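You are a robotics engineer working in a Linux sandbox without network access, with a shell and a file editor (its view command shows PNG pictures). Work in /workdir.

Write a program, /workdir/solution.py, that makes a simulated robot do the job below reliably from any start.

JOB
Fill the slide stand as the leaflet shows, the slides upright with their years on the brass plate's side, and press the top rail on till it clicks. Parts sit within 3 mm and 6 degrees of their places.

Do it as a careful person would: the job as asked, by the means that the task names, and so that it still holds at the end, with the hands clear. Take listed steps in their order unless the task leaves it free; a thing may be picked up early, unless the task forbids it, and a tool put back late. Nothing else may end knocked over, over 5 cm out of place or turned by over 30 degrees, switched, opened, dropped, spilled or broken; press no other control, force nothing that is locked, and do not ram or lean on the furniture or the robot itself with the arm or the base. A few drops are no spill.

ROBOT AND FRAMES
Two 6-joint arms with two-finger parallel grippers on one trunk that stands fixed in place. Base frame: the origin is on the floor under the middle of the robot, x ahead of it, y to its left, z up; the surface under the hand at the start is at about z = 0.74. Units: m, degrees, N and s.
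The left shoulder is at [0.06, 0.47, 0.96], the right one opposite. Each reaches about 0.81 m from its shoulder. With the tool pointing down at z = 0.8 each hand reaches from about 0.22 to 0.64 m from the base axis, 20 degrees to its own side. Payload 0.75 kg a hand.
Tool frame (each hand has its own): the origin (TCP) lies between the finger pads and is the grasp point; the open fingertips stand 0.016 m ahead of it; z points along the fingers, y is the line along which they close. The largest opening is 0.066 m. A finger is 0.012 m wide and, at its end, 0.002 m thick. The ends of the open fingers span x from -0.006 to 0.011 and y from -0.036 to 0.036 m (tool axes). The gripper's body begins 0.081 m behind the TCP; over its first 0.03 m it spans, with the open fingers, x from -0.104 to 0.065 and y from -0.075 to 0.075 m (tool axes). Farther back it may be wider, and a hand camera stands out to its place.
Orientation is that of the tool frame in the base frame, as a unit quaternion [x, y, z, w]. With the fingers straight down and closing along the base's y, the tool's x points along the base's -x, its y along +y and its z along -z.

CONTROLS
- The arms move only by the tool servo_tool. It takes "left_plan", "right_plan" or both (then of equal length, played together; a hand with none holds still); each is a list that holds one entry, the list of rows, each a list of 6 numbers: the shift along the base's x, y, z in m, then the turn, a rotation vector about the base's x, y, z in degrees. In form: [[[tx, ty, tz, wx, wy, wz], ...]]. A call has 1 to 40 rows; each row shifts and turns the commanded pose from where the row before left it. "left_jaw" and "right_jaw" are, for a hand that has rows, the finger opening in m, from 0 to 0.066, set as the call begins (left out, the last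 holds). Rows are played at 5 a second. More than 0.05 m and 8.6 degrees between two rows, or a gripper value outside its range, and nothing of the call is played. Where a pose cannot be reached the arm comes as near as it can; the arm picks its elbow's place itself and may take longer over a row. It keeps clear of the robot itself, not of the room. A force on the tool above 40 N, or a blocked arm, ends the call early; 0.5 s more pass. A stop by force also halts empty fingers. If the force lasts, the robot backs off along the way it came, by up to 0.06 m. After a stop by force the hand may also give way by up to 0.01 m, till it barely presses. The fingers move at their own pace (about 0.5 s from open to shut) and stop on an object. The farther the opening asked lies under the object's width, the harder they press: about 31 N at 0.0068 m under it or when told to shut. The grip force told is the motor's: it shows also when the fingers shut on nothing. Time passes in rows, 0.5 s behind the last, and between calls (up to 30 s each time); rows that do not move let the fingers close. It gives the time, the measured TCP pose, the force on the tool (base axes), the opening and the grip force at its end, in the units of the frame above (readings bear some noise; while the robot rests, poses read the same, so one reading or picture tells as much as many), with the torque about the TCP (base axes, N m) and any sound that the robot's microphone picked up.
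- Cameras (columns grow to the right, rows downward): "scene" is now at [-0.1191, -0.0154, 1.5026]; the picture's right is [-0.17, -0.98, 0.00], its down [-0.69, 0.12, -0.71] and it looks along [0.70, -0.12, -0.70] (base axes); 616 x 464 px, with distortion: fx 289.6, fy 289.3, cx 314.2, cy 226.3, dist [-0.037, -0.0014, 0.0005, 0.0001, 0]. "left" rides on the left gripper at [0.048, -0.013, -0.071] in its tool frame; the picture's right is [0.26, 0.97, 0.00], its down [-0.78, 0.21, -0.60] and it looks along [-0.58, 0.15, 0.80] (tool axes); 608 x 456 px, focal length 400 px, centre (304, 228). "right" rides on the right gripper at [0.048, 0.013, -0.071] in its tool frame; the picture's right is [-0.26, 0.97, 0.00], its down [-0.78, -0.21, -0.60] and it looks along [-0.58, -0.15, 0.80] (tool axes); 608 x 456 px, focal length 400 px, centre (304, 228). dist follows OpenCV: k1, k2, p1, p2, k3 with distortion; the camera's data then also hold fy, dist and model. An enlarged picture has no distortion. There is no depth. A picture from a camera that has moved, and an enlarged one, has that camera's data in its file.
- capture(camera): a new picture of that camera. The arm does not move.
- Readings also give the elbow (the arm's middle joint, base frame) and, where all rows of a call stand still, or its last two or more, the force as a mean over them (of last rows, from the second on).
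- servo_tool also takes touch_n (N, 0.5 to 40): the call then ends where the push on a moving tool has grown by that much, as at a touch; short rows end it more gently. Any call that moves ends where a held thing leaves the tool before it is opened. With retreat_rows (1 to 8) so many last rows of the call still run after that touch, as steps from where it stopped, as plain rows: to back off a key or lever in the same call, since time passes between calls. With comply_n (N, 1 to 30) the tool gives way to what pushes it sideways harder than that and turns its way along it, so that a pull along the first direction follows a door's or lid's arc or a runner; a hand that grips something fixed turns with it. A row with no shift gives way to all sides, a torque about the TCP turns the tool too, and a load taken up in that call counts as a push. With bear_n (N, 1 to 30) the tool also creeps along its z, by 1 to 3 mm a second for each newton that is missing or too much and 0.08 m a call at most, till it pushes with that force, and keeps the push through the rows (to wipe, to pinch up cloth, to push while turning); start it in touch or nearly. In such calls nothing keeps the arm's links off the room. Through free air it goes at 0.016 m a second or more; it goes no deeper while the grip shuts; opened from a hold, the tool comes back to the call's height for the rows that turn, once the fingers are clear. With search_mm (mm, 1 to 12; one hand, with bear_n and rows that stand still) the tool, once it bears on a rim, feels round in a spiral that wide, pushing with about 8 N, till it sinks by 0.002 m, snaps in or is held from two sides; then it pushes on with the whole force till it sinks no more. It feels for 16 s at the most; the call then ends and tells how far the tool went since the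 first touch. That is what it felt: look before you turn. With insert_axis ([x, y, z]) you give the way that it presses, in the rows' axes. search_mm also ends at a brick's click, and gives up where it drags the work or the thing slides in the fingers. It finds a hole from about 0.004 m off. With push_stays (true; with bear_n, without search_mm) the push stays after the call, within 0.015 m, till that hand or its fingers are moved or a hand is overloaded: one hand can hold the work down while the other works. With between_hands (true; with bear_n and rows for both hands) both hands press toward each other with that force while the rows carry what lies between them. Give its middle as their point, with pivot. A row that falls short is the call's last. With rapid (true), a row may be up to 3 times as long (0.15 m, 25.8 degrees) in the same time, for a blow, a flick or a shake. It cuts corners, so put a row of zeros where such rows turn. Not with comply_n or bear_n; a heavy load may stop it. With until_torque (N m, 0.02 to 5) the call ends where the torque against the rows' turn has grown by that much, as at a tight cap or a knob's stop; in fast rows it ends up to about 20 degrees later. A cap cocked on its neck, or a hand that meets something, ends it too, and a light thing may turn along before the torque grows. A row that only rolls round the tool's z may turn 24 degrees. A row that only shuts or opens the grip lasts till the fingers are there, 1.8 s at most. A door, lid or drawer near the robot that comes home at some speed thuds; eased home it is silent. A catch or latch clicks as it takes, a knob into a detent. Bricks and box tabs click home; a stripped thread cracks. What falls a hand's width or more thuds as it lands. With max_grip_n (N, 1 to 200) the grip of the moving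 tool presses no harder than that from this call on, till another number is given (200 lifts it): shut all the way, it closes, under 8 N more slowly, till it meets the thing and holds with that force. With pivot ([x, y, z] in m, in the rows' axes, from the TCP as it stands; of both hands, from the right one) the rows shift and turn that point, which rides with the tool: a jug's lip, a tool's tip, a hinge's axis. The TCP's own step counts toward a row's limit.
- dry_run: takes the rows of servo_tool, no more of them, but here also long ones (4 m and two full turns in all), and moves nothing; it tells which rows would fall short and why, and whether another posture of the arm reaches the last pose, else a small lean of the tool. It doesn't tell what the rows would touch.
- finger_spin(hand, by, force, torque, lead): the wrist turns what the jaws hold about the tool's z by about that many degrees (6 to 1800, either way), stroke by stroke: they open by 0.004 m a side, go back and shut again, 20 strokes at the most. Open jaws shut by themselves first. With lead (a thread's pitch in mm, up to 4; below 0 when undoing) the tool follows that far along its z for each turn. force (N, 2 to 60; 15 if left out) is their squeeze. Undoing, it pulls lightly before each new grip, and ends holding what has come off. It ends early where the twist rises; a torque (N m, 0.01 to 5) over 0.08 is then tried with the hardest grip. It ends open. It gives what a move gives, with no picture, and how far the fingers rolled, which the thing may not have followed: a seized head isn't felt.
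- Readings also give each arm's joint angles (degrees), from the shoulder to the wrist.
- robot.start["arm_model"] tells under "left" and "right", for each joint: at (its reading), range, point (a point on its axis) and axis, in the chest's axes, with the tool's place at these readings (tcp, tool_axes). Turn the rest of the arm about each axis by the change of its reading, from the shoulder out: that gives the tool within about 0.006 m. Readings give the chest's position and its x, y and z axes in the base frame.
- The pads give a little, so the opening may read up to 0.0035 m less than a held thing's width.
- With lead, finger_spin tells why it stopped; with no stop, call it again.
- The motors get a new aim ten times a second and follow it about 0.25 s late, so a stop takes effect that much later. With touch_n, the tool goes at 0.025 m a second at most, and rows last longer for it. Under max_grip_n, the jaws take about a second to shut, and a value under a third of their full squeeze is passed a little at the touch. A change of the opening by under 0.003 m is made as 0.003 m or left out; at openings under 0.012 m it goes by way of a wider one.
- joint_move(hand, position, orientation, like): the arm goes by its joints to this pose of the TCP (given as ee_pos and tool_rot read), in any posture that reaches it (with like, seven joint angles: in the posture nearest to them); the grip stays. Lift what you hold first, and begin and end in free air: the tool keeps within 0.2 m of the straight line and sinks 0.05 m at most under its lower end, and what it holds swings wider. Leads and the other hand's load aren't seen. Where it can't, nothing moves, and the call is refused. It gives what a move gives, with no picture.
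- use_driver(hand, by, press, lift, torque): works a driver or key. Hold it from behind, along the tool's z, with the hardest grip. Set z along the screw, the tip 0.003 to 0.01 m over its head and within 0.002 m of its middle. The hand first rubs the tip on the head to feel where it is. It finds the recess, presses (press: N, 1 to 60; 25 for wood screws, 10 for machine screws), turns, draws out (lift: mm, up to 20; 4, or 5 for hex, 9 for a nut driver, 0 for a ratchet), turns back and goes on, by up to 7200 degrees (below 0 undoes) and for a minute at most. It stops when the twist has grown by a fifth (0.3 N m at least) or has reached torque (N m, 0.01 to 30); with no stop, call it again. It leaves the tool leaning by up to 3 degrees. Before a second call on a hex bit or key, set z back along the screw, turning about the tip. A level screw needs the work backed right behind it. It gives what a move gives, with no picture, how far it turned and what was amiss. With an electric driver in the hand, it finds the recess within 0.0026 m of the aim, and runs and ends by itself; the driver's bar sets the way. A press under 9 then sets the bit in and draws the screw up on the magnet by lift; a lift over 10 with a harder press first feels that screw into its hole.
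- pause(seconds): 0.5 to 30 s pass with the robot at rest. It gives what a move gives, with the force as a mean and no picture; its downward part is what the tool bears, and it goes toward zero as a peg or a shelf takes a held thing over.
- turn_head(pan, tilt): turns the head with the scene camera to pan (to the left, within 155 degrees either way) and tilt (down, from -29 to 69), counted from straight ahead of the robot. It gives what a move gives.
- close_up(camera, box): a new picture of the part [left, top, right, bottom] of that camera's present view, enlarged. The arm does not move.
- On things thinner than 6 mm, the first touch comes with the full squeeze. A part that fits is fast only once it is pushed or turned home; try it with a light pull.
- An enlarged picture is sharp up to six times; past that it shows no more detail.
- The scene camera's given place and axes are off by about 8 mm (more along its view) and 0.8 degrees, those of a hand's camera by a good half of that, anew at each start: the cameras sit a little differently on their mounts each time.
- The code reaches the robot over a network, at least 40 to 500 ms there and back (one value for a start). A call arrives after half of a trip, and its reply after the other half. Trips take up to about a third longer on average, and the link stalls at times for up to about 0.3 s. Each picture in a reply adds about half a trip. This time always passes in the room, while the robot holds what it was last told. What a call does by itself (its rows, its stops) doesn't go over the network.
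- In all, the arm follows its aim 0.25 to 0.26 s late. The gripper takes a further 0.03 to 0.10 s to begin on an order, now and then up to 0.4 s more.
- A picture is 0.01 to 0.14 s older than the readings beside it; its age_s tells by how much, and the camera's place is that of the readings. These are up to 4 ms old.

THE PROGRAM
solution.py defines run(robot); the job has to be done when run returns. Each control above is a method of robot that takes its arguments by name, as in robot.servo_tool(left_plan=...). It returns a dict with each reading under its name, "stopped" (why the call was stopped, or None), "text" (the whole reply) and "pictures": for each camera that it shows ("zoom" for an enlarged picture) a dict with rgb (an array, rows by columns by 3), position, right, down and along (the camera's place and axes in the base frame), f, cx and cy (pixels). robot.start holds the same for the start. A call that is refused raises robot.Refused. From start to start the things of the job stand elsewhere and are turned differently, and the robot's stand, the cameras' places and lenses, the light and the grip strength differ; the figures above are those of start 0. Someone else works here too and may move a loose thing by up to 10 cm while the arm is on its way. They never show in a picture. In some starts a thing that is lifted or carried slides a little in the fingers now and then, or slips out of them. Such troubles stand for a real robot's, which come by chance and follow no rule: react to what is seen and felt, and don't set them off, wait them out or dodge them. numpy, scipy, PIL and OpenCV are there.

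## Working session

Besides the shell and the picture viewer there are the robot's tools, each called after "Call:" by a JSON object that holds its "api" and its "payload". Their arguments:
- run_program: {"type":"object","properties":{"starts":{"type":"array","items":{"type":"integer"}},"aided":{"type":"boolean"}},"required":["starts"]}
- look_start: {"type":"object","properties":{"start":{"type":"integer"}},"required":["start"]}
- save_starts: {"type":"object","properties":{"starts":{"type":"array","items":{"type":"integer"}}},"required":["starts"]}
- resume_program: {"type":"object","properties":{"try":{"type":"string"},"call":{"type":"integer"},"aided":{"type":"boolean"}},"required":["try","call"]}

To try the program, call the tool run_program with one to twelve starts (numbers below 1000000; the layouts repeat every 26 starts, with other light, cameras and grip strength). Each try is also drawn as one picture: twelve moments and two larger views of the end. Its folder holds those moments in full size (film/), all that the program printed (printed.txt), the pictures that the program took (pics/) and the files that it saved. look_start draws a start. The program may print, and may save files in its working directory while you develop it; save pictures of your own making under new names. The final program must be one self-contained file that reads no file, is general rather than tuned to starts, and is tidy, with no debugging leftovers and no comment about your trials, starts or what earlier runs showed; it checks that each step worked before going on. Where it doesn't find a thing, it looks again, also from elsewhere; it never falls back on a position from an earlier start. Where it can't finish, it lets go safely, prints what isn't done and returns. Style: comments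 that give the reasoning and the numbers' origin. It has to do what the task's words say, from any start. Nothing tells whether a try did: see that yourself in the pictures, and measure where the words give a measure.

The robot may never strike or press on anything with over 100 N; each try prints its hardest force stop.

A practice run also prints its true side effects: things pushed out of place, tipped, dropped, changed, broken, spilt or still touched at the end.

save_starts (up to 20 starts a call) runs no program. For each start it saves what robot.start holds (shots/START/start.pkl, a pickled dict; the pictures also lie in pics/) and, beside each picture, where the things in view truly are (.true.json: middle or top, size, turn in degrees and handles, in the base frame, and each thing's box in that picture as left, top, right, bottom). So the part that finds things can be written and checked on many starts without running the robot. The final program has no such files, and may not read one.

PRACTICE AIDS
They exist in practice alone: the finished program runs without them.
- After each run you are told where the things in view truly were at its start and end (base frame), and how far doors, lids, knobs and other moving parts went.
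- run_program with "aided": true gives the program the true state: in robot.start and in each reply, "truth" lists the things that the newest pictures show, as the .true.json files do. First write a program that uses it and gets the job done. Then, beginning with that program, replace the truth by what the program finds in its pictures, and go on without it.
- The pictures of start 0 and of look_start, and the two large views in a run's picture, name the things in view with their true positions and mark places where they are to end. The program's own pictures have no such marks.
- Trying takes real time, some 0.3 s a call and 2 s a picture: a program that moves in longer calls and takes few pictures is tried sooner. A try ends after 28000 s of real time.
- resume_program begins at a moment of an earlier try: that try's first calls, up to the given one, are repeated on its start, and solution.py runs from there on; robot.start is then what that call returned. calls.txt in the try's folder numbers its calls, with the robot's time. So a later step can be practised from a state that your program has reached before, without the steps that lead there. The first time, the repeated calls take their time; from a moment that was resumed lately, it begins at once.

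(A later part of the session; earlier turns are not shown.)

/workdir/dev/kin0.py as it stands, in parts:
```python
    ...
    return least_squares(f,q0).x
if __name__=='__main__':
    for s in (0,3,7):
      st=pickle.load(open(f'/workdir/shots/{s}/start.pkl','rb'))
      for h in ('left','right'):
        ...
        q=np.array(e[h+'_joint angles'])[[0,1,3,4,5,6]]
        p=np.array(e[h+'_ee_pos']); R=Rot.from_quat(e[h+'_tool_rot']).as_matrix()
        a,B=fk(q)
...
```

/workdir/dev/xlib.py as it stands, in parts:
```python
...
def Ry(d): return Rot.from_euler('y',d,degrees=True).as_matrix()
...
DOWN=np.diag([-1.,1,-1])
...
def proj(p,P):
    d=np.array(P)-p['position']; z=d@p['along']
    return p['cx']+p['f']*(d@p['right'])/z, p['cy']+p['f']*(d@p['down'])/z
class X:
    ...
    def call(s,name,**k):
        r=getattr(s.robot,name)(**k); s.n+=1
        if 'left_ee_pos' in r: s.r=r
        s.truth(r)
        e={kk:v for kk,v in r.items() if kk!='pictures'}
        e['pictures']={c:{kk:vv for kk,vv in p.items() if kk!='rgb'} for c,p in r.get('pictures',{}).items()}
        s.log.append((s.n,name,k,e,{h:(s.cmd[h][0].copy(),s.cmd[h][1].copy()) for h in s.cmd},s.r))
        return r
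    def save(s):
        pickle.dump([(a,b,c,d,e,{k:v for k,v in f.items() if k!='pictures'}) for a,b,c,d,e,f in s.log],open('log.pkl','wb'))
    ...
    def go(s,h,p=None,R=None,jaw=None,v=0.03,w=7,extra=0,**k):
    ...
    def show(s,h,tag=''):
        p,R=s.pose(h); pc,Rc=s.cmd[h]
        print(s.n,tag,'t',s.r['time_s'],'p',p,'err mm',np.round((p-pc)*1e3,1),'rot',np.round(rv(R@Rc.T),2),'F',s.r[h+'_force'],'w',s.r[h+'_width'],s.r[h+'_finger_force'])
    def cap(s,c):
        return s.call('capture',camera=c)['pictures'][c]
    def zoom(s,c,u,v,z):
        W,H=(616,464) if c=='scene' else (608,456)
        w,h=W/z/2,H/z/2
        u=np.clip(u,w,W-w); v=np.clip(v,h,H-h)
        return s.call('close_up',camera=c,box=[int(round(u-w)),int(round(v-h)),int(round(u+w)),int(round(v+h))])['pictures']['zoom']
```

```bash
cd /workdir/dev; cat > vis0.py <<'EOF'
import numpy as np, cv2, json, glob, pickle
from scipy.spatial import ConvexHull
from scipy.spatial.transform import Rotation as Rot
from scipy.ndimage import map_coordinates
np.set_printoptions(precision=4,suppress=True,linewidth=160)
def Rz(d): return Rot.from_euler('z',d,degrees=True).as_matrix()
def pose(R=np.eye(3),p=(0,0,0)):
    T=np.eye(4); T[:3,:3]=R; T[:3,3]=p; return T
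inv=np.linalg.inv
def xf(T,P): return np.asarray(P)@T[:3,:3].T+T[:3,3]
def rv(R): return np.degrees(Rot.from_matrix(R[:3,:3]).as_rotvec())
class Part:
    def __init__(s,V,kind):
        s.V=np.array(V,float); s.kind=kind
        H=ConvexHull(s.V)
        planes=[]; face=[]
        for e in H.equations:
            for i,q in enumerate(planes):
                if np.abs(e-q).max()<1e-6: face.append(i); break
            else: face.append(len(planes)); planes.append(e)
        s.planes=np.array(planes); E=[]
        for i,(tri,nb) in enumerate(zip(H.simplices,H.neighbors)):
            for k in range(3):
                if nb[k]>i and face[nb[k]]!=face[i]: E.append([*np.delete(tri,k),face[i],face[nb[k]]])
        s.E=np.array(E)
    def hit(s,o,D):
        den=D@s.planes[:,:3].T; num=-(s.planes[:,:3]@o+s.planes[:,3])
        den=np.where(np.abs(den)<1e-12,1e-12,den); t=num/den
        a=np.where(den<0,t,-np.inf).max(1); b=np.where(den>0,t,np.inf).min(1)
        return np.where((a<b)&(b>0),a,np.inf)
def box(x,y,z): return [(a,b,c) for a in x for b in y for c in z]
def rbox(x,y,z,r):
    V=[]
    for sx,X in zip((-1,1),x):
        for sy,Y in zip((-1,1),y):
            for sz,Z in zip((-1,1),z):
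                for k in ((0,.586,.586),(.586,0,.586),(.586,.586,0)):
                    V.append((X-sx*r*k[0],Y-sy*r*k[1],Z-sz*r*k[2]))
    return V
class View:
    def __init__(s,p):
        s.rgb=p['rgb']; s.f,s.cx,s.cy=p['f'],p['cx'],p['cy']
        if 'dist' in p:
            K=np.array([[p['f'],0,p['cx']],[0,p['fy'],p['cy']],[0,0,1]]); K2=K.copy(); K2[1,1]=p['f']
            s.rgb=cv2.undistort(s.rgb,K,np.array(p['dist']),None,K2)
        s.T=pose(Rot.from_matrix(np.array([p['right'],p['down'],p['along']]).T).as_matrix(),p['position'])
        s.T0=s.T.copy()
        s.h,s.w=s.rgb.shape[:2]
        s.im=cv2.GaussianBlur(s.rgb.astype(np.float32),(0,0),0.7)
    def proj(s,P):
        C=xf(inv(s.T),P); return C[...,:2]/C[...,2:]*s.f+[s.cx-.5,s.cy-.5]
    def rays(s,U):
        U=np.asarray(U,float)
        return np.concatenate([(U-[s.cx-.5,s.cy-.5])/s.f,np.ones(U.shape[:-1]+(1,))],-1)@s.T[:3,:3].T
def load(f):
    p=json.load(open(f.replace('.png','.json'))); p['rgb']=cv2.imread(f)[...,::-1].copy(); return View(p)
def cast(v,bodies,D):
    best=np.full(len(D),np.inf); who=np.full(len(D),'',object)
    for parts,T in bodies:
        I=inv(T); o=xf(I,v.T[:3,3]); d=D@I[:3,:3].T
        for p in parts:
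            t=p.hit(o,d); m=t<best; best[m]=t[m]; who[m]=p.kind
    return best,who
def samples(v,parts,T,bodies,step=5,crease=False):
    o=xf(inv(T),v.T[:3,3]); out=[]
    for ip,p in enumerate(parts):
        front=p.planes[:,:3]@o+p.planes[:,3]>0
        C=xf(inv(v.T)@T,p.V)
        if C[:,2].max()<0.01: continue
        for a,b,f,g in p.E:
            if front[f]==front[g] and not (crease and front[f]): continue
            A,B=C[a],C[b]
            if max(A[2],B[2])<0.02: continue
            t0,t1=0.,1.
            if A[2]<0.02: t0=(0.02-A[2])/(B[2]-A[2])
            if B[2]<0.02: t1=(0.02-A[2])/(B[2]-A[2])
            A2,B2=A+t0*(B-A),A+t1*(B-A)
            ua,ub=A2[:2]/A2[2]*v.f,B2[:2]/B2[2]*v.f; L=np.linalg.norm(ub-ua)
            n=min(int(L/step),600)
            if n<1: continue
            s=(np.arange(n)+.5)/n; t=s*A2[2]/(s*A2[2]+(1-s)*B2[2]); t=t0+t*(t1-t0)
            nn=np.array([(ub-ua)[1],-(ub-ua)[0]])/L
            m=np.cross(A,B); c=C.mean(0)
            if (m[:2]@nn)*(m@c)>0: nn=-nn
            out.append(np.c_[np.full(n,ip),np.full(n,a),np.full(n,b),t,np.tile(nn,(n,1))])
    if not out: return np.zeros((0,6))
    S=np.vstack(out); X=xf(T,spoints(parts,S)); U=v.proj(X)
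    m=(U[:,0]>3)&(U[:,0]<v.w-4)&(U[:,1]>3)&(U[:,1]<v.h-4); S,X,U=S[m],X[m],U[m]
    t,_=cast(v,bodies,X-v.T[:3,3]); m=t>1-0.0004/np.linalg.norm(X-v.T[:3,3],axis=1)
    if not crease:
        kinds=np.array([parts[int(i)].kind for i in S[:,0]],object)
        for k in (1,3): m&=cast(v,bodies,v.rays(U+k*S[:,4:6]))[1]!=kinds
    return S[m]
def spoints(parts,S):
    X=np.zeros((len(S),3))
    for ip in np.unique(S[:,0]).astype(int):
        m=S[:,0]==ip; V=parts[ip] if isinstance(parts[ip],np.ndarray) else parts[ip].V
        X[m]=V[S[m,1].astype(int)]*(1-S[m,3:4])+V[S[m,2].astype(int)]*S[m,3:4]
    return X
def measure(v,U,N,kinds,R):
    s=np.arange(-R-2,R+2.01,.5); Tn=N[:,::-1]*[1,-1]
    P=U[:,None,None,:]+s[None,:,None,None]*N[:,None,None,:]+np.array([-1.5,0,1.5])[None,None,:,None]*Tn[:,None,None,:]
    P=P.reshape(len(U),-1,2).astype(np.float32)
    C=cv2.remap(v.im,P[...,0],P[...,1],cv2.INTER_LINEAR,borderMode=cv2.BORDER_REPLICATE).reshape(len(U),len(s),3,3).mean(2)
    G=C[:,4:]-C[:,:-4]; s=s[2:-2]
    g=np.linalg.norm(G,axis=2)
    dark=np.isin(kinds,['post','rail','finger'])
    g=np.where(dark[:,None]&(G.sum(2)<0),0,g)
    wood=np.isin(kinds,['base','holder']); ch=(C[...,0]-C[...,2])/(C.sum(2)+10); dch=ch[:,:-4]-ch[:,4:]
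    g=np.where(wood[:,None]&(dch<0.01),0,g)
    w=g*np.exp(-.5*(s/R)**2); w[:,[0,-1]]=0
    w[:,1:-1]*=(g[:,1:-1]>=g[:,2:])&(g[:,1:-1]>=g[:,:-2])
    k=np.clip(w.argmax(1),1,len(s)-2); i=np.arange(len(U))
    a,b,c=g[i,k-1],g[i,k],g[i,k+1]
    off=s[k]+.5*np.clip(.5*(a-c)/np.minimum(a-2*b+c,-1e-6),-.5,.5)
    return off,(w[i,k]>0)&(b>14)
def draw(v,bodies,z=2,crease=True,gain=1.4):
    im=cv2.resize((255*(v.rgb/255.)**(1/gain)).astype(np.uint8)[...,::-1],None,fx=z,fy=z,interpolation=cv2.INTER_CUBIC)
    for parts,T in bodies:
        S=samples(v,parts,T,bodies,step=2,crease=crease)
        if len(S)==0: continue
        for u in (v.proj(xf(T,spoints(parts,S)))+.5)*z-.5:
            x,y=int(round(u[0])),int(round(u[1])); im[y,x]=(0,255,0)
    return im
def nudge(T,d,c=None):
    c=T[:3,3] if c is None else c
    R=Rot.from_rotvec(d[3:]).as_matrix(); return pose(R,c+d[:3]-R@c)@T
EOF
cat > e2.py <<'EOF'
def run(robot):
    x=X(robot); h='right'
    for a in x.cmd: x.cmd[a]=(x.cmd[a][0],DOWN)
    st=x.T['stand']; c=np.array(st['centre']); yaw=st['yaw']; c[2]=0.74
    x.go('left',[0.3,0.35,1.05])
    def look(tag,pl,dyaw,tilt,z=(),back=0):
        R=Rz(yaw+dyaw)@Ry(tilt)@DOWN
        x.go(h,x.cmd[h][0]*[1,1,0]+[0,0,1.0]); x.go(h,(c+Rz(yaw)@pl)*[1,1,0]+[0,0,1.0],R); x.go(h,c+Rz(yaw)@pl,extra=2); x.show(h,tag)
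        p=x.cap(h)
        for q in z:
            u,v=proj(p,c+Rz(yaw)@q); x.zoom(h,u,v,2.5)
    look('a',[0,0.0,0.22],-90,0,[[0,0,.12]])
    look('b',[0.03,0.03,0.17],-90,0,[[0.03,0,.12]])
    look('c',[0.0,-0.07,0.19],-90,0,[[0.0,0,.12]])
    look('d',[-0.16,0.0,0.17],0,0,[[-.09,0,.12]])
    look('e',[-0.05,0.02,0.22],0,0,[[-.03,0,.12]])
    look('f',[-0.12,-0.1,0.12],-50,0,[[-.09,0,.12]])
    x.go(h,x.cmd[h][0]*[1,1,0]+[0,0,1.0]); x.go(h,[0.28,-0.38,0.95],DOWN)
    for j in (0.066,0.05,0.03,0.015,0.0):
        x.go(h,jaw=j,extra=4); x.show(h); x.cap(h)
    x.go(h,[0.28,-0.45,1.05],jaw=0.066)
    h='left'
    ra=x.T['rail']; c=np.array(ra['centre']); yaw=ra['yaw']; c[2]=0.74
    look('r',[0,0.0,0.10],90,0,[[0.05,0,.01]])
    look('r',[-0.13,0.0,0.05],0,0,[[-0.1,0,.01]])
    look('r',[-0.16,0.0,0.03],0,-20,[[-0.1,0,.01]])
    hl=x.T['HL']; c=np.array(hl['centre']); yaw=hl['yaw']; c[2]=0.74
    look('h',[0,-0.05,0.14],90,0,[[0.04,-.035,.03]])
    look('h',[0.038,-0.035,0.09],90,-20,[[0.04,-.035,.03]])
    look('h',[-0.08,-0.0,0.14],0,0,[[-0.06,-.035,.02]])
    x.go(h,x.cmd[h][0]*[1,1,0]+[0,0,1.0]); x.go(h,[0.26,0.42,0.95],DOWN)
    for j in (0.066,0.05,0.03,0.015,0.0):
        x.go(h,jaw=j,extra=4); x.show(h); x.cap(h)
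    p=x.cap('scene')
    for n in ('stand','rail','HL','HR'):
        u,v=proj(p,x.T[n]['centre']); x.zoom('scene',u,v,5)
    x.save()
EOF
cat xlib.py e2.py > ../solution.py
```

```text
(no output)
```

Call:
{"api": "run_program", "payload": {"starts": [3], "aided": true}}

```text
start 3: the program ran to its end; ended at 97 s after 91 calls; force stops 0; side effects: none; picture: runs/006_start3/film.png
truly, at the start (base frame, m): slide stand middle [0.356, -0.142, 0.806], turned 109.0 degrees; red framed slide middle [0.565, -0.216, 0.773], turned -98.0 degrees; yellow framed slide middle [0.556, 0.316, 0.773], turned -71.0 degrees; blue framed slide middle [0.477, 0.329, 0.773], turned -71.0 degrees; green framed slide middle [0.64, -0.188, 0.773], turned -98.0 degrees; white framed slide middle [0.576, -0.141, 0.773], turned -98.0 degrees; purple framed slide middle [0.502, 0.257, 0.773], turned -71.0 degrees; top rail middle [0.374, 0.203, 0.749], turned -97.0 degrees; slide holder middle [0.523, 0.305, 0.749], turned -71.0 degrees; slide holder middle [0.605, -0.183, 0.749], turned -98.0 degrees
truly, at the end (base frame, m): slide stand middle [0.356, -0.142, 0.806], turned 109.0 degrees; red framed slide middle [0.565, -0.216, 0.773], turned -98.0 degrees; yellow framed slide middle [0.556, 0.316, 0.773], turned -71.0 degrees; blue framed slide middle [0.477, 0.329, 0.773], turned -71.0 degrees; green framed slide middle [0.64, -0.188, 0.773], turned -98.0 degrees; white framed slide middle [0.576, -0.141, 0.773], turned -98.0 degrees; purple framed slide middle [0.502, 0.257, 0.773], turned -71.0 degrees; top rail middle [0.374, 0.203, 0.749], turned -97.0 degrees; slide holder middle [0.523, 0.305, 0.749], turned -71.0 degrees
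] rot [-0.17  0.32  0.34] F [0.0, 0.2, 4.3] w 0.0659 0.0
9 b t 8.7 p [ 0.3178 -0.1241  0.9149] err mm [-0.1 -0.7  4.9] rot [-0.13  0.09  0.11] F [2.1, 1.2, 5.1] w 0.0659 0.0
14 c t 13.1 p [ 0.4234 -0.12    0.9344] err mm [ 1.2 -0.8  4.4] rot [-0.15  0.21  0.  ] F [1.1, 0.6, 3.9] w 0.0659 0.0
19 d t 19.3 p [ 0.4081 -0.2932  0.9148] err mm [0.  0.1 4.8] rot [-0.17  0.55  0.12] F [0.6, 0.2, 5.2] w 0.0659 0.1
24 e t 23.5 p [ 0.3545 -0.1984  0.9655] err mm [ 1.1 -2.6  5.5] rot [-0.21  0.29 -0.04] F [0.9, 0.6, 5.0] w 0.0659 0.1
29 f t 28.9 p [ 0.4902 -0.2233  0.8637] err mm [ 0.6 -0.4  3.7] rot [-0.01  0.26  0.33] F [1.8, 1.0, 4.2] w 0.0659 0.0
34  t 34.6 p [ 0.2776 -0.3792  0.9548] err mm [-2.4  0.8  4.8] rot [-0.46  0.92  0.11] F [7.9, 3.3, 1.4] w 0.0659 0.0
36  t 36.5 p [ 0.2776 -0.3797  0.9547] err mm [-2.4  0.3  4.7] rot [-0.46  0.92  0.23] F [6.4, 3.3, 0.9] w 0.05 0.0
38  t 38.4 p [ 0.2777 -0.3799  0.9547] err mm [-2.3  0.1  4.7] rot [-0.34  0.92  0.23] F [5.3, 3.9, 0.1] w 0.03 0.1
40  t 40.3 p [ 0.2776 -0.3799  0.9547] err mm [-2.4  0.1  4.7] rot [-0.34  0.92  0.23] F [4.6, 2.6, -0.1] w 0.0149 0.1
42  t 42.2 p [ 0.2774 -0.3799  0.9546] err mm [-2.6  0.1  4.6] rot [-0.34  0.92  0.23] F [4.4, 2.6, 0.3] w 0.0 26.2
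47 r t 48.9 p [0.3743 0.2035 0.8445] err mm [0.3 0.5 4.5] rot [ 0.24  0.21 -0.22] F [0.0, -0.8, 5.4] w 0.0659 0.0
52 r t 56.5 p [0.3895 0.3317 0.7954] err mm [-0.3 -0.3  5.4] rot [0.12 0.56 0.11] F [1.5, 0.3, 5.2] w 0.0659 0.0
57 r t 62.4 p [0.3919 0.3621 0.775 ] err mm [-1.6  0.3  5. ] rot [-0.15  0.25 -0.54] F [2.3, -0.1, 5.3] w 0.0659 0.1
62 h t 70.7 p [0.4757 0.2893 0.8828] err mm [-0.   0.6  2.8] rot [ 0.21  0.15 -0.24] F [0.8, -1.0, 4.1] w 0.0659 0.0
67 h t 75.7 p [0.4999 0.2599 0.8343] err mm [-2.4  2.2  4.3] rot [0.17 0.53 0.1 ] F [1.8, -1.3, 4.9] w 0.0659 0.1
72 h t 82.8 p [0.4957 0.3804 0.8828] err mm [-1.3 -0.2  2.8] rot [-0.11  0.64  0.12] F [1.0, -0.6, 4.3] w 0.0659 0.1
77  t 88.8 p [0.2589 0.4209 0.9529] err mm [-1.1  0.9  2.9] rot [ 0.11  0.34 -0.69] F [7.8, -1.1, 2.5] w 0.0659 0.0
79  t 90.8 p [0.2586 0.4205 0.9529] err mm [-1.4  0.5  2.9] rot [-0.11  0.46 -0.46] F [3.4, -1.1, -0.3] w 0.05 0.0
81  t 92.7 p [0.2583 0.4203 0.9527] err mm [-1.7  0.3  2.7] rot [ 0.23  0.34 -0.46] F [7.5, -1.2, 1.2] w 0.03 0.1
83  t 94.6 p [0.2583 0.4205 0.9527] err mm [-1.7  0.5  2.7] rot [ 0.    0.46 -0.57] F [1.8, -0.6, -1.2] w 0.0149 0.1
85  t 96.4 p [0.2581 0.4201 0.9526] err mm [-1.9  0.1  2.6] rot [-0.11  0.46 -0.57] F [3.8, -0.3, 0.1] w 0.0 25.8
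```

```bash
cd /workdir; ls runs; python3 dev/sheet.py 006 g=1.4 c=6 s=0.52
```

```text
002_start1
004_start0
004_start8
005_start3
006_start3
```

View /workdir/pics/s.png

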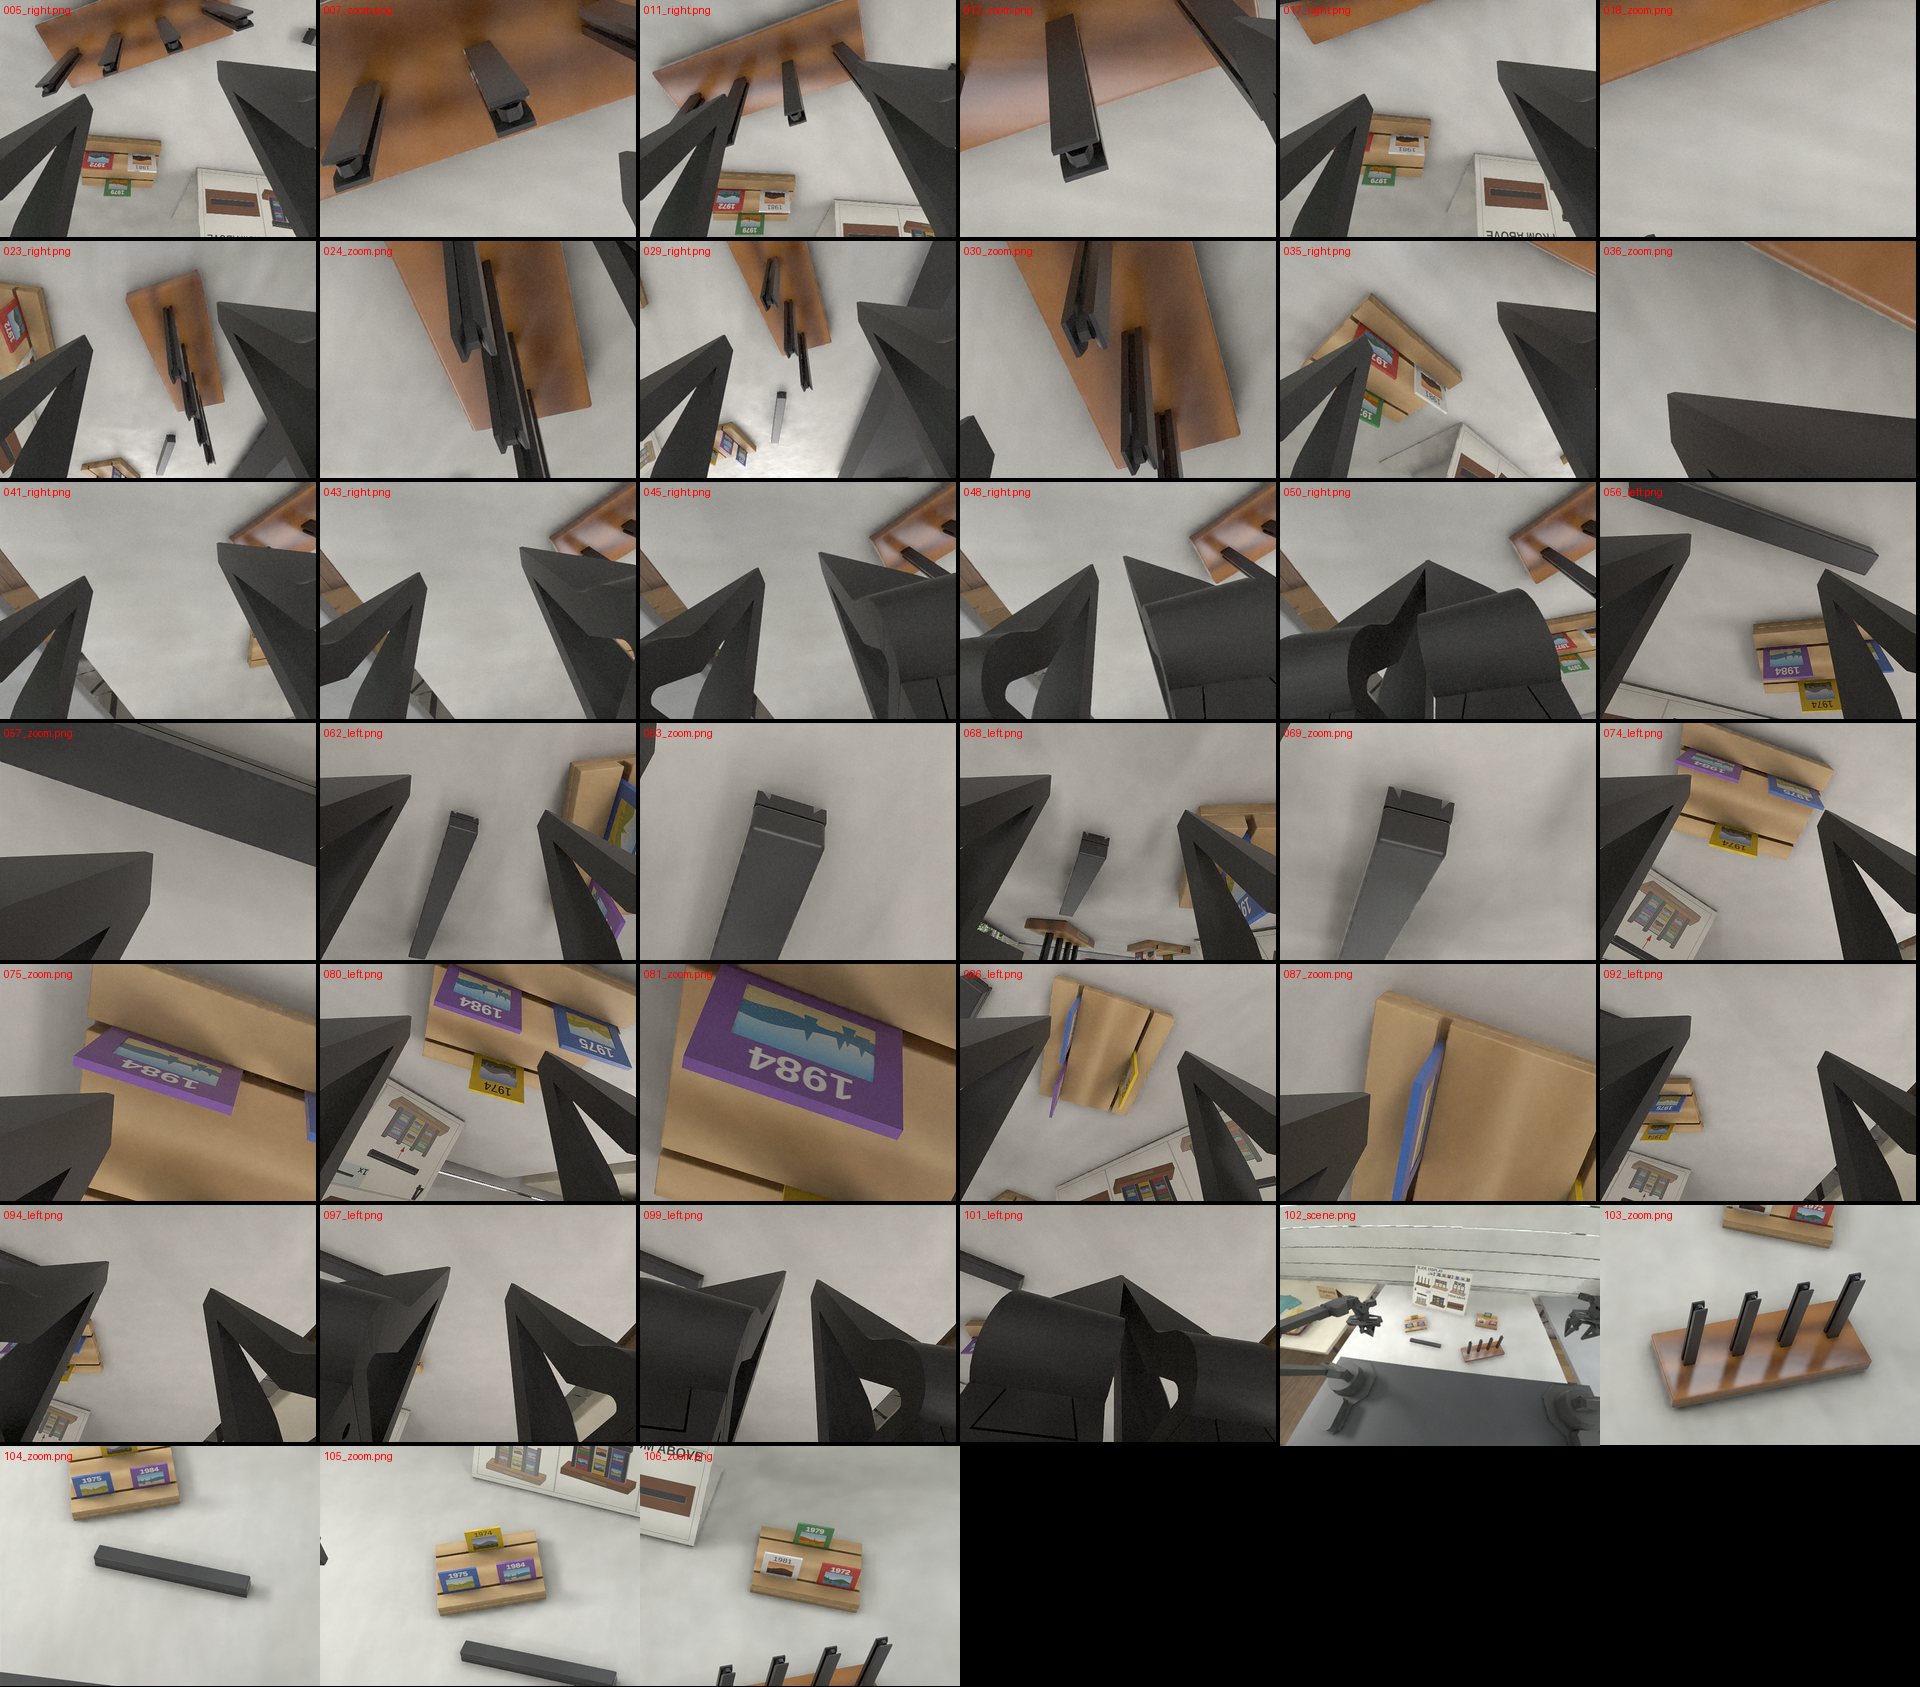

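```bash
cd /workdir/dev; cat > fitfinger.py <<'EOF'
from vis0 import *
def tool(r,h): return pose(Rot.from_quat(r[h+'_tool_rot']).as_matrix(),r[h+'_ee_pos'])
M={}
for h in ('left','right'):
    A=[]
    for s in range(26):
        st=pickle.load(open(f'/workdir/shots/{s}/start.pkl','rb')); v=View(st['pictures'][h]); A.append(inv(tool(st,h))@v.T)
    A=np.array(A); M[h]=pose(Rot.from_matrix(A[:,:3,:3]).mean().as_matrix(),A[:,:3,3].mean(0)); print(h,M[h],A.std(0).max(), set(pickle.load(open(f'/workdir/shots/{s}/start.pkl','rb'))['pictures'][h]['f'] for s in range(26)))
pickle.dump(M,open('mount.pkl','wb'))
def fv(g,sg):
    xa,xb,t0,xc,xd,t1,xc2,xd2,zt=g*1e-3
    return np.array([(xa,0,zt),(xb,0,zt),(xa,t0,zt),(xb,t0,zt),(xc,0,-.014),(xd,0,-.014),(xc2,t1,-.014),(xd2,t1,-.014)])*[1,sg,1]
g=np.array([-5,5,1.5,-14,16,9,-14,16,16.])
views=[]
for s in range(26):
    st=pickle.load(open(f'/workdir/shots/{s}/start.pkl','rb'))
    for h in M: views.append((View(st['pictures'][h]),(s,h),0.066))
for h,ids in (('right',(43,45,48)),('left',(94,97,99))):
    for i,w in zip(ids,(0.05,0.03,0.015)): views.append((load(f'/workdir/runs/006_start3/pics/{i:03d}_{h}.png'),(3,h),w))
keys=sorted(set(k for _,k,_ in views)); C={k:M[k[1]].copy() for k in keys}
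for it,R in enumerate([30,30,20,20,12,8,5,3,3,2,2]):
    n=len(g)+6*len(keys); H=np.zeros((n,n)); b=np.zeros(n); res=[]
    for v,k,w in views:
        v.T=C[k]; bodies=[([Part(fv(g,sg),'finger')],pose(p=(0,sg*w/2,0))) for sg in (-1,1)]
        for sg,(parts,T) in zip((-1,1),bodies):
            S=samples(v,parts,T,bodies,6); S=S[~((S[:,1]>=4)&(S[:,2]>=4))]
            X=xf(T,spoints(parts,S)); U=v.proj(X); N=S[:,4:6]
            off,ok=measure(v,U,N,np.array(['finger']*len(S)),R)
            J=np.zeros((len(S),n))
            for j in range(len(g)):
                g2=g.copy(); g2[j]+=.01; J[:,j]=((v.proj(xf(T,spoints([fv(g2,sg)],S)))-U)*N).sum(1)/.01
            o=len(g)+6*keys.index(k)
            for j in range(6):
                d=np.zeros(6); d[j]=1e-6; v.T=nudge(C[k],d); J[:,o+j]=((v.proj(X)-U)*N).sum(1)/1e-6
            v.T=C[k]; W=ok/(1+(off/(R/3))**2)*.2/(R/2)**2
            H+=J.T@(J*W[:,None]); b+=J.T@(W*off); res+=list(off[ok])
    for i,k in enumerate(keys):
        o=len(g)+6*i; sig=np.array([.003]*3+[.005]*3); e=np.r_[C[k][:3,3]-M[k[1]][:3,3],np.radians(rv(C[k]@inv(M[k[1]])))]
        H[o:o+6,o:o+6]+=np.diag(1/sig**2); b[o:o+6]-=e/sig**2
    H[:len(g),:len(g)]+=np.eye(len(g))*.05
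    d=np.linalg.solve(H,b); g+=d[:len(g)]
    for i,k in enumerate(keys): C[k]=nudge(C[k],d[len(g)+6*i:][:6])
    print(R,g.round(2),np.median(np.abs(res)),len(res))
for h in M:
    E=np.array([np.r_[(C[k][:3,3]-M[h][:3,3])*1e3,rv(C[k]@inv(M[h]))] for k in keys if k[1]==h]); print(h,E.mean(0),E.std(0),np.abs(E).max(0))
pickle.dump((g,C),open('finger.pkl','wb'))
ims=[]
for v,k,w in [views[0],views[1],views[-2],views[-5]]:
    v.T=C[k]; ims.append(draw(v,[([Part(fv(g,sg),'finger')],pose(p=(0,sg*w/2,0))) for sg in (-1,1)],1,gain=1.8))
cv2.imwrite('/workdir/pics/s.png',np.vstack([np.hstack(ims[:2]),np.hstack(ims[2:])]))
EOF
time python3 fitfinger.py
```

```text
left [[ 0.2565 -0.7757 -0.5766  0.048 ]
 [ 0.9665  0.2055  0.1535 -0.0128]
 [-0.0006 -0.5967  0.8025 -0.0705]
 [ 0.      0.      0.      1.    ]] 0.0011910894940750836 {400.4}
right [[-0.2566 -0.7758 -0.5765  0.048 ]
 [ 0.9665 -0.2059 -0.1531  0.0127]
 [ 0.0001 -0.5965  0.8026 -0.0711]
 [ 0.      0.      0.      1.    ]] 0.0010813274994001484 {400.4}
30 [ -2.94   6.99   2.6  -10.51  15.2   10.28 -14.    15.94  15.8 ] 11.70646558701992 4621
30 [ -2.13   7.57   3.1   -8.57  14.52  10.84 -14.    15.69  16.31] 4.840011529624462 4876
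20 [ -1.89   7.82   2.49  -7.86  13.51  11.55 -14.    15.42  16.7 ] 2.801309585571289 4767
20 [ -1.85   8.05   1.81  -7.58  12.56  11.84 -14.    15.31  16.83] 1.8151210695505142 4844
12 [ -1.91   8.11   1.36  -7.51  11.29  12.64 -14.    15.05  16.95] 1.3955779373645782 4802
8 [ -1.91   8.18   1.01  -7.5    9.94  13.01 -14.    14.91  16.94] 1.0000127364037326 4772
5 [ -1.9    8.38   0.35  -7.59   8.66  13.2  -14.    14.82  16.96] 0.7806295603513718 4675
3 [ -1.85   8.41   0.19  -7.77   7.52  13.22 -14.    14.78  16.89] 0.564985953271389 4549
3 [ -1.82   8.42   0.15  -7.86   6.35  13.22 -14.    14.78  16.85] 0.3939945213496685 4562
2 [ -1.76   8.39   0.31  -7.96   5.48  13.33 -14.    14.74  16.77] 0.32125145196914673 4365
2 [ -1.74   8.36   0.44  -8.03   4.53  13.42 -14.    14.71  16.75] 0.24740278720855713 4340
left [-0.0268  0.933   0.0542  0.0075  0.002   0.0106] [2.9209 1.5964 3.1163 0.0991 0.09   0.148 ] [6.2536 4.2824 6.6068 0.239  0.1832 0.3109]
right [ 0.0449 -0.108  -0.0563 -0.0339 -0.0019  0.018 ] [2.8306 2.6526 2.2593 0.0929 0.0694 0.1837] [7.4834 4.92   4.2344 0.2023 0.1258 0.4075]
real	0m9.039s
user	0m14.974s
sys	0m0.686s
```

View /workdir/pics/s.png

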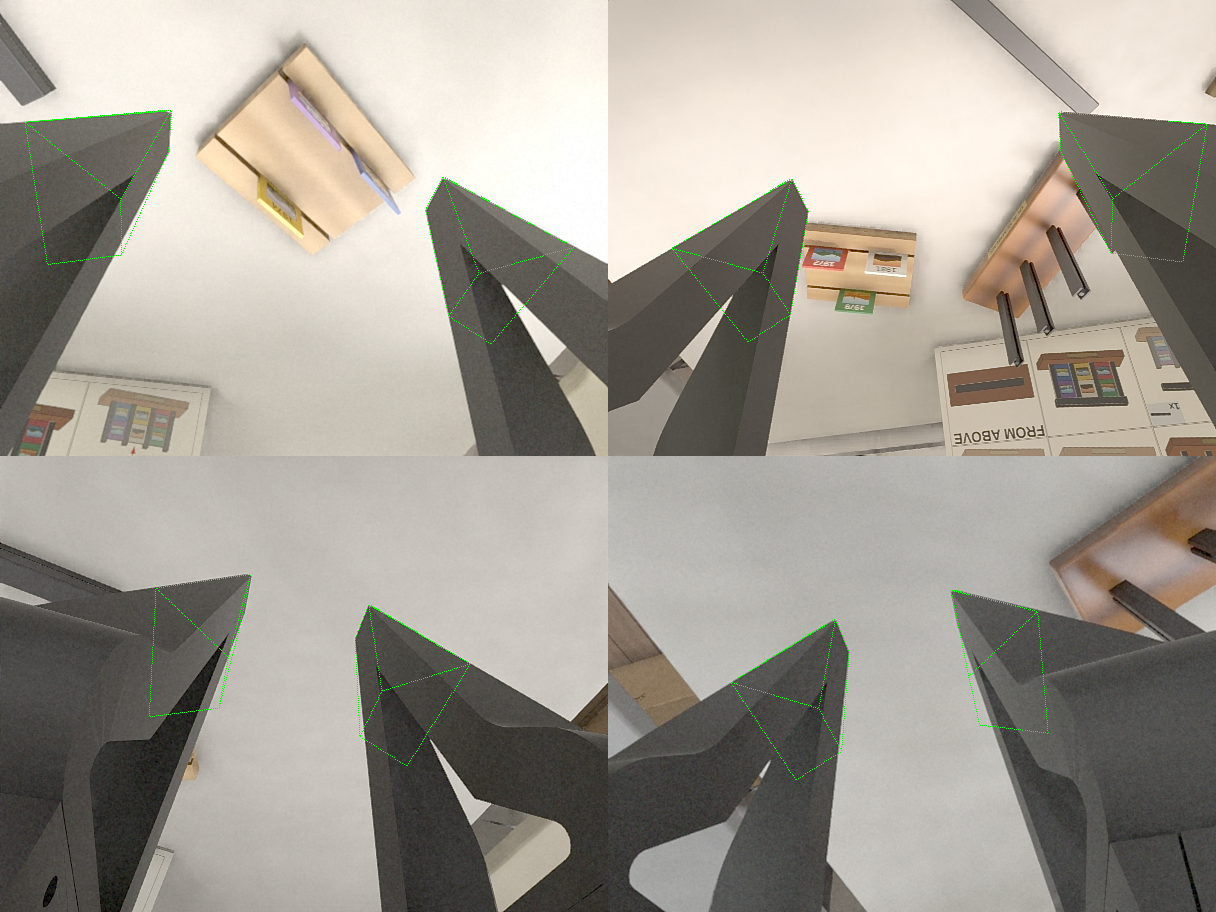

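```bash
cd /workdir/dev; python3 - <<'EOF'
s=open('fitfinger.py').read()
a=s.index('def fv'); b=s.index('views=[]')
s=s[:a]+'''def fv(g,sg):
    xa,xb,t0,xc,xd,t1,zt,y0=g[:8]*1e-3 if sg<0 else g[8:]*1e-3
    return np.array([(xa,y0,zt),(xb,y0,zt),(xa,t0,zt),(xb,t0,zt),(xc,y0,-.02),(xd,y0,-.02),(xc,t1,-.02),(xd,t1,-.02)])*[1,sg,1]
g=np.array([-2,8.3,1.,-9,17,14,16.7,0]*2)
'''+s[b:]
s=s.replace("30,30,20,20,12,8,5,3,3,2,2","30,30,20,20,12,8,8,5,5,3,3,3,2,2,2,2").replace("np.eye(len(g))*.05","np.eye(len(g))*.005")
open('fitfinger.py','w').write(s)
EOF
python3 fitfinger.py | tail -5
```

```text
2 [ -1.86   7.6    0.62 -14.61  15.51  18.16  16.66   4.01  -1.84   7.55  -0.7  -14.82  15.51  17.03  16.73   2.86] 0.15002213418483734 6083
2 [ -1.85   7.6    0.63 -14.62  15.5   18.19  16.63   4.02  -1.84   7.55  -0.71 -14.85  15.5   17.04  16.71   2.87] 0.14451546221971512 6080
2 [ -1.85   7.6    0.63 -14.62  15.49  18.21  16.62   4.03  -1.84   7.55  -0.71 -14.86  15.5   17.05  16.7    2.88] 0.14288947731256485 6076
left [-0.1122  0.2611  0.0224 -0.0019  0.0009  0.0275] [3.3384 2.4577 3.9872 0.1257 0.1307 0.1761] [6.916  8.5412 7.865  0.3691 0.2124 0.325 ]
right [ 0.1128 -0.2611 -0.5471  0.0029 -0.0061 -0.0234] [2.5755 2.8893 2.8272 0.1451 0.0859 0.2379] [6.296  5.9525 6.2725 0.3366 0.1799 0.6092]
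```

View /workdir/pics/s.png

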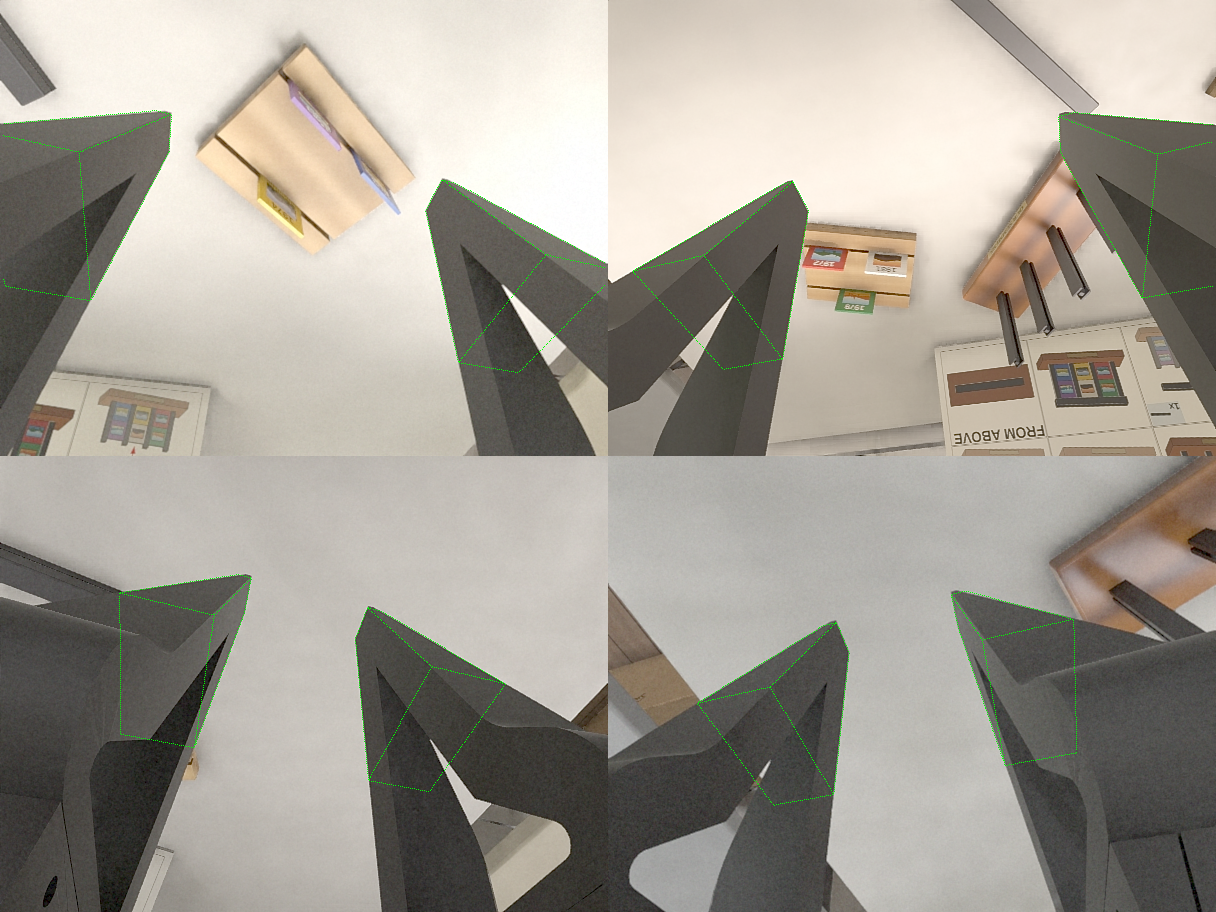

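```bash
cd /workdir/dev; python3 - <<'EOF'
s=open('fitfinger.py').read()
a=s.index('def fv'); b=s.index('views=[]')
s=s[:a]+'''def fv(g,sg):
    xa,xb,t0,xc,xd,t1,zt,y0,y1,xe=g*1e-3
    return np.array([(xa,y0,zt),(xb,y0,zt),(xa,t0,zt),(xb,t0,zt),(xc,y1,-.02),(xd,y1,-.02),(xc,t1,-.02),(xd,t1,-.02)])*[1,sg,1]
g=np.array([-1.85,7.6,2.,-14.7,15.5,17.6,16.7,0,3.4,0])
'''+s[b:]
open('fitfinger.py','w').write(s)
EOF
python3 fitfinger.py | tail -3
cat > fitdims.py <<'EOF'
from vis0 import *
gf,CM=pickle.load(open('finger.pkl','rb')); M=pickle.load(open('mount.pkl','rb'))
def fingers(w):
    xa,xb,t0,xc,xd,t1,zt,y0,y1,_=gf*1e-3
    a=np.array([(xa,y0,zt),(xb,y0,zt),(xa,t0,zt),(xb,t0,zt)]); b=np.array([(xc,y1,-.02),(xd,y1,-.02),(xc,t1,-.02),(xd,t1,-.02)])
    V=np.vstack([a,a+(b-a)*2.2])+[0,w/2,0]
    return [Part(V*[1,sg,1],'finger') for sg in (-1,1)]
def bundle(model,g,free,T,views,sched,crease_from=99,skip=None):
    names=[k for k in g if k in free]; keys=sorted(set(k for _,k,_ in views))
    C={k:v.T.copy() for v,k,_ in views}
    for it,R in enumerate(sched):
        n=len(names)+6*len(keys); H=np.zeros((n,n)); b=np.zeros(n); res=[]
        parts=[Part(V,k) for V,k in model(g)]
        alt=[[np.array(V) for V,k in model({**g,nm:g[nm]+.01})] for nm in names]
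        for v,k,Mt in views:
            v.T=C[k]; bodies=[(parts,T)]+([(fingers(.066),v.T@inv(Mt))] if Mt is not None else [])
            Rr=R*(v.f/400 if Mt is not None and R>4 else 1)
            if R>3 and v.f>500 and Mt is not None: continue
            S=samples(v,parts,T,bodies,4,crease=it>=crease_from)
            if skip is not None: S=S[~skip(parts,S)]
            if len(S)==0: continue
            X=xf(T,spoints(parts,S)); U=v.proj(X); N=S[:,4:6]
            kinds=np.array([parts[int(i)].kind for i in S[:,0]]) if it<crease_from else np.array(['x']*len(S))
            off,ok=measure(v,U,N,kinds,Rr)
            J=np.zeros((len(S),n))
            for j in range(len(names)): J[:,j]=((v.proj(xf(T,spoints(alt[j],S)))-U)*N).sum(1)/.01
            o=len(names)+6*keys.index(k)
            for j in range(6):
                d=np.zeros(6); d[j]=1e-6; v.T=nudge(C[k],d); J[:,o+j]=((v.proj(X)-U)*N).sum(1)/1e-6
            v.T=C[k]; W=ok/(1+(off/(Rr/3))**2)/(Rr/2)**2
            H+=J.T@(J*W[:,None]); b+=J.T@(W*off); res+=list(off[ok])
        H+=np.diag([1e6 if R>8 else 1.]*len(names)+([1/.003**2]*3+[1/.03**2]*3)*len(keys))
        d=np.linalg.solve(H,b)
        for j,nm in enumerate(names): g[nm]+=d[j]
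        for i,k in enumerate(keys): C[k]=nudge(C[k],d[len(names)+6*i:][:6])
        print(R,{k:round(float(g[k]),2) for k in names},round(np.median(np.abs(res)),2),len(res)) if it>len(sched)-3 or it%4==0 else 0
    for v,k,_ in views: v.T=C[k]
    return [Part(V,k) for V,k in model(g)]
def handviews(run,h,groups,start):
    out=[]
    for gr in groups:
        for i in gr:
            v=load(glob.glob(f'/workdir/runs/{run}*/pics/{i:03d}_*.png')[0]); v.tool0=v.T@inv(M[h]); v.T=v.tool0@CM[(start,h)]; out.append((v,f'{run}{gr[0]:03d}',CM[(start,h)]))
    return out
def report(views):
    for v,k,Mt in views:
        if Mt is not None and v.f<500:
            Tt=v.T@inv(Mt); print(k,'tcp err mm',((Tt[:3,3]-v.tool0[:3,3])*1e3).round(1),'rot base',rv(Tt@inv(v.tool0)).round(2),'rot tool',rv(inv(v.tool0)@Tt).round(2))
def stand(g):
    g={k:v*1e-3 for k,v in g.items()}; P=[(rbox((-g['L']/2,g['L']/2),(-g['W']/2,g['W']/2),(g['z0'],g['hb']),g['r']),'base')]
    H=g['H']
    for i in (-1.5,-.5,.5,1.5):
        x=i*g['pitch']
        for s in (-1,1):
            P.append(([(x+a*g['px']/2,s*y,z) for a in (-1,1) for y,z in ((g['gw']/2,g['hb']),(g['py']/2,g['hb']),(g['py']/2,H),(g['mouth']/2,H),(g['gw']/2,H-g['ch']))],'post'))
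        P.append(([(x+a*w/2,s*g['gw']/2,z) for a in (-1,1) for s in (-1,1) for w,z in ((g['wx'],g['hb']),(g['wx'],H-g['wch']),(g['wt'],H-g['wd']))],'post'))
    return P
if __name__=='__main__':
    g=dict(L=240,W=90,z0=1,hb=22,r=2.5,H=132,pitch=58.5,px=14,py=13,gw=4.2,mouth=9.5,ch=6,wx=7,wch=6,wt=3,wd=0)
    T=pose(Rz(109),(.356,-.142,.74))
    views=handviews('006','right',[(5,7),(11,12),(23,24),(29,30)],3)+handviews('005','right',[(48,50,51),(60,61,63)],3)+[(load('/workdir/runs/006_start3/pics/103_zoom.png'),'scene',None)]
    parts=bundle(stand,g,['hb','pitch','px','py'],T,views,[30,30,30,20,20,20,12,12,8,8,5,5,3,3,3])
    parts=bundle(stand,g,['hb','pitch','px','py','gw','mouth','ch','wx','wch','wt','r','z0','H'],T,views,[3]*10,crease_from=2)
    report(views)
    ims=[draw(v,[(parts,T)],1,gain=1.9)[:456,:608] for v,k,_ in [views[i] for i in (0,1,3,5,7,9,12,13,14)]]
    cv2.imwrite('/workdir/pics/s.png',np.vstack([np.hstack(ims[i:i+3]) for i in (0,3,6)]))
EOF
time python3 fitdims.py
```

```text
2 [ -1.79   8.18   1.66 -14.81  15.55  17.87  16.79  -0.01   3.53   0.  ] 0.12980130314826965 6183
left [-0.1249  0.9115  0.3072 -0.035   0.0056 -0.0166] [3.5209 2.483  3.9843 0.123  0.1364 0.1845] [7.3306 9.1492 7.7948 0.388  0.2168 0.3668]
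right [ 0.1251  0.3702 -0.3072 -0.0096 -0.0053  0.0132] [2.5832 2.7956 2.7547 0.1428 0.0849 0.2285] [6.2946 5.3711 6.9365 0.2828 0.1695 0.5925]Traceback (most recent call last):
  File "/workdir/dev/fitdims.py", line 61, in <module>
    views=handviews('006','right',[(5,7),(11,12),(23,24),(29,30)],3)+handviews('005','right',[(48,50,51),(60,61,63)],3)+[(load('/workdir/runs/006_start3/pics/103_zoom.png'),'scene',None)]
                                                                     ~~~~~~~~~^^^^^^^^^^^^^^^^^^^^^^^^^^^^^^^^^^^^^^^^^
  File "/workdir/dev/fitdims.py", line 43, in handviews
    v=load(glob.glob(f'/workdir/runs/{run}*/pics/{i:03d}_*.png')[0]); v.tool0=v.T@inv(M[h]); v.T=v.tool0@CM[(start,h)]; out.append((v,f'{run}{gr[0]:03d}',CM[(start,h)]))
           ~~~~~~~~~~~~~~~~~~~~~~~~~~~~~~~~~~~~~~~~~~~~~~~~~~~~~^^^
IndexError: list index out of range

real	0m0.916s
user	0m0.968s
sys	0m0.119s
```

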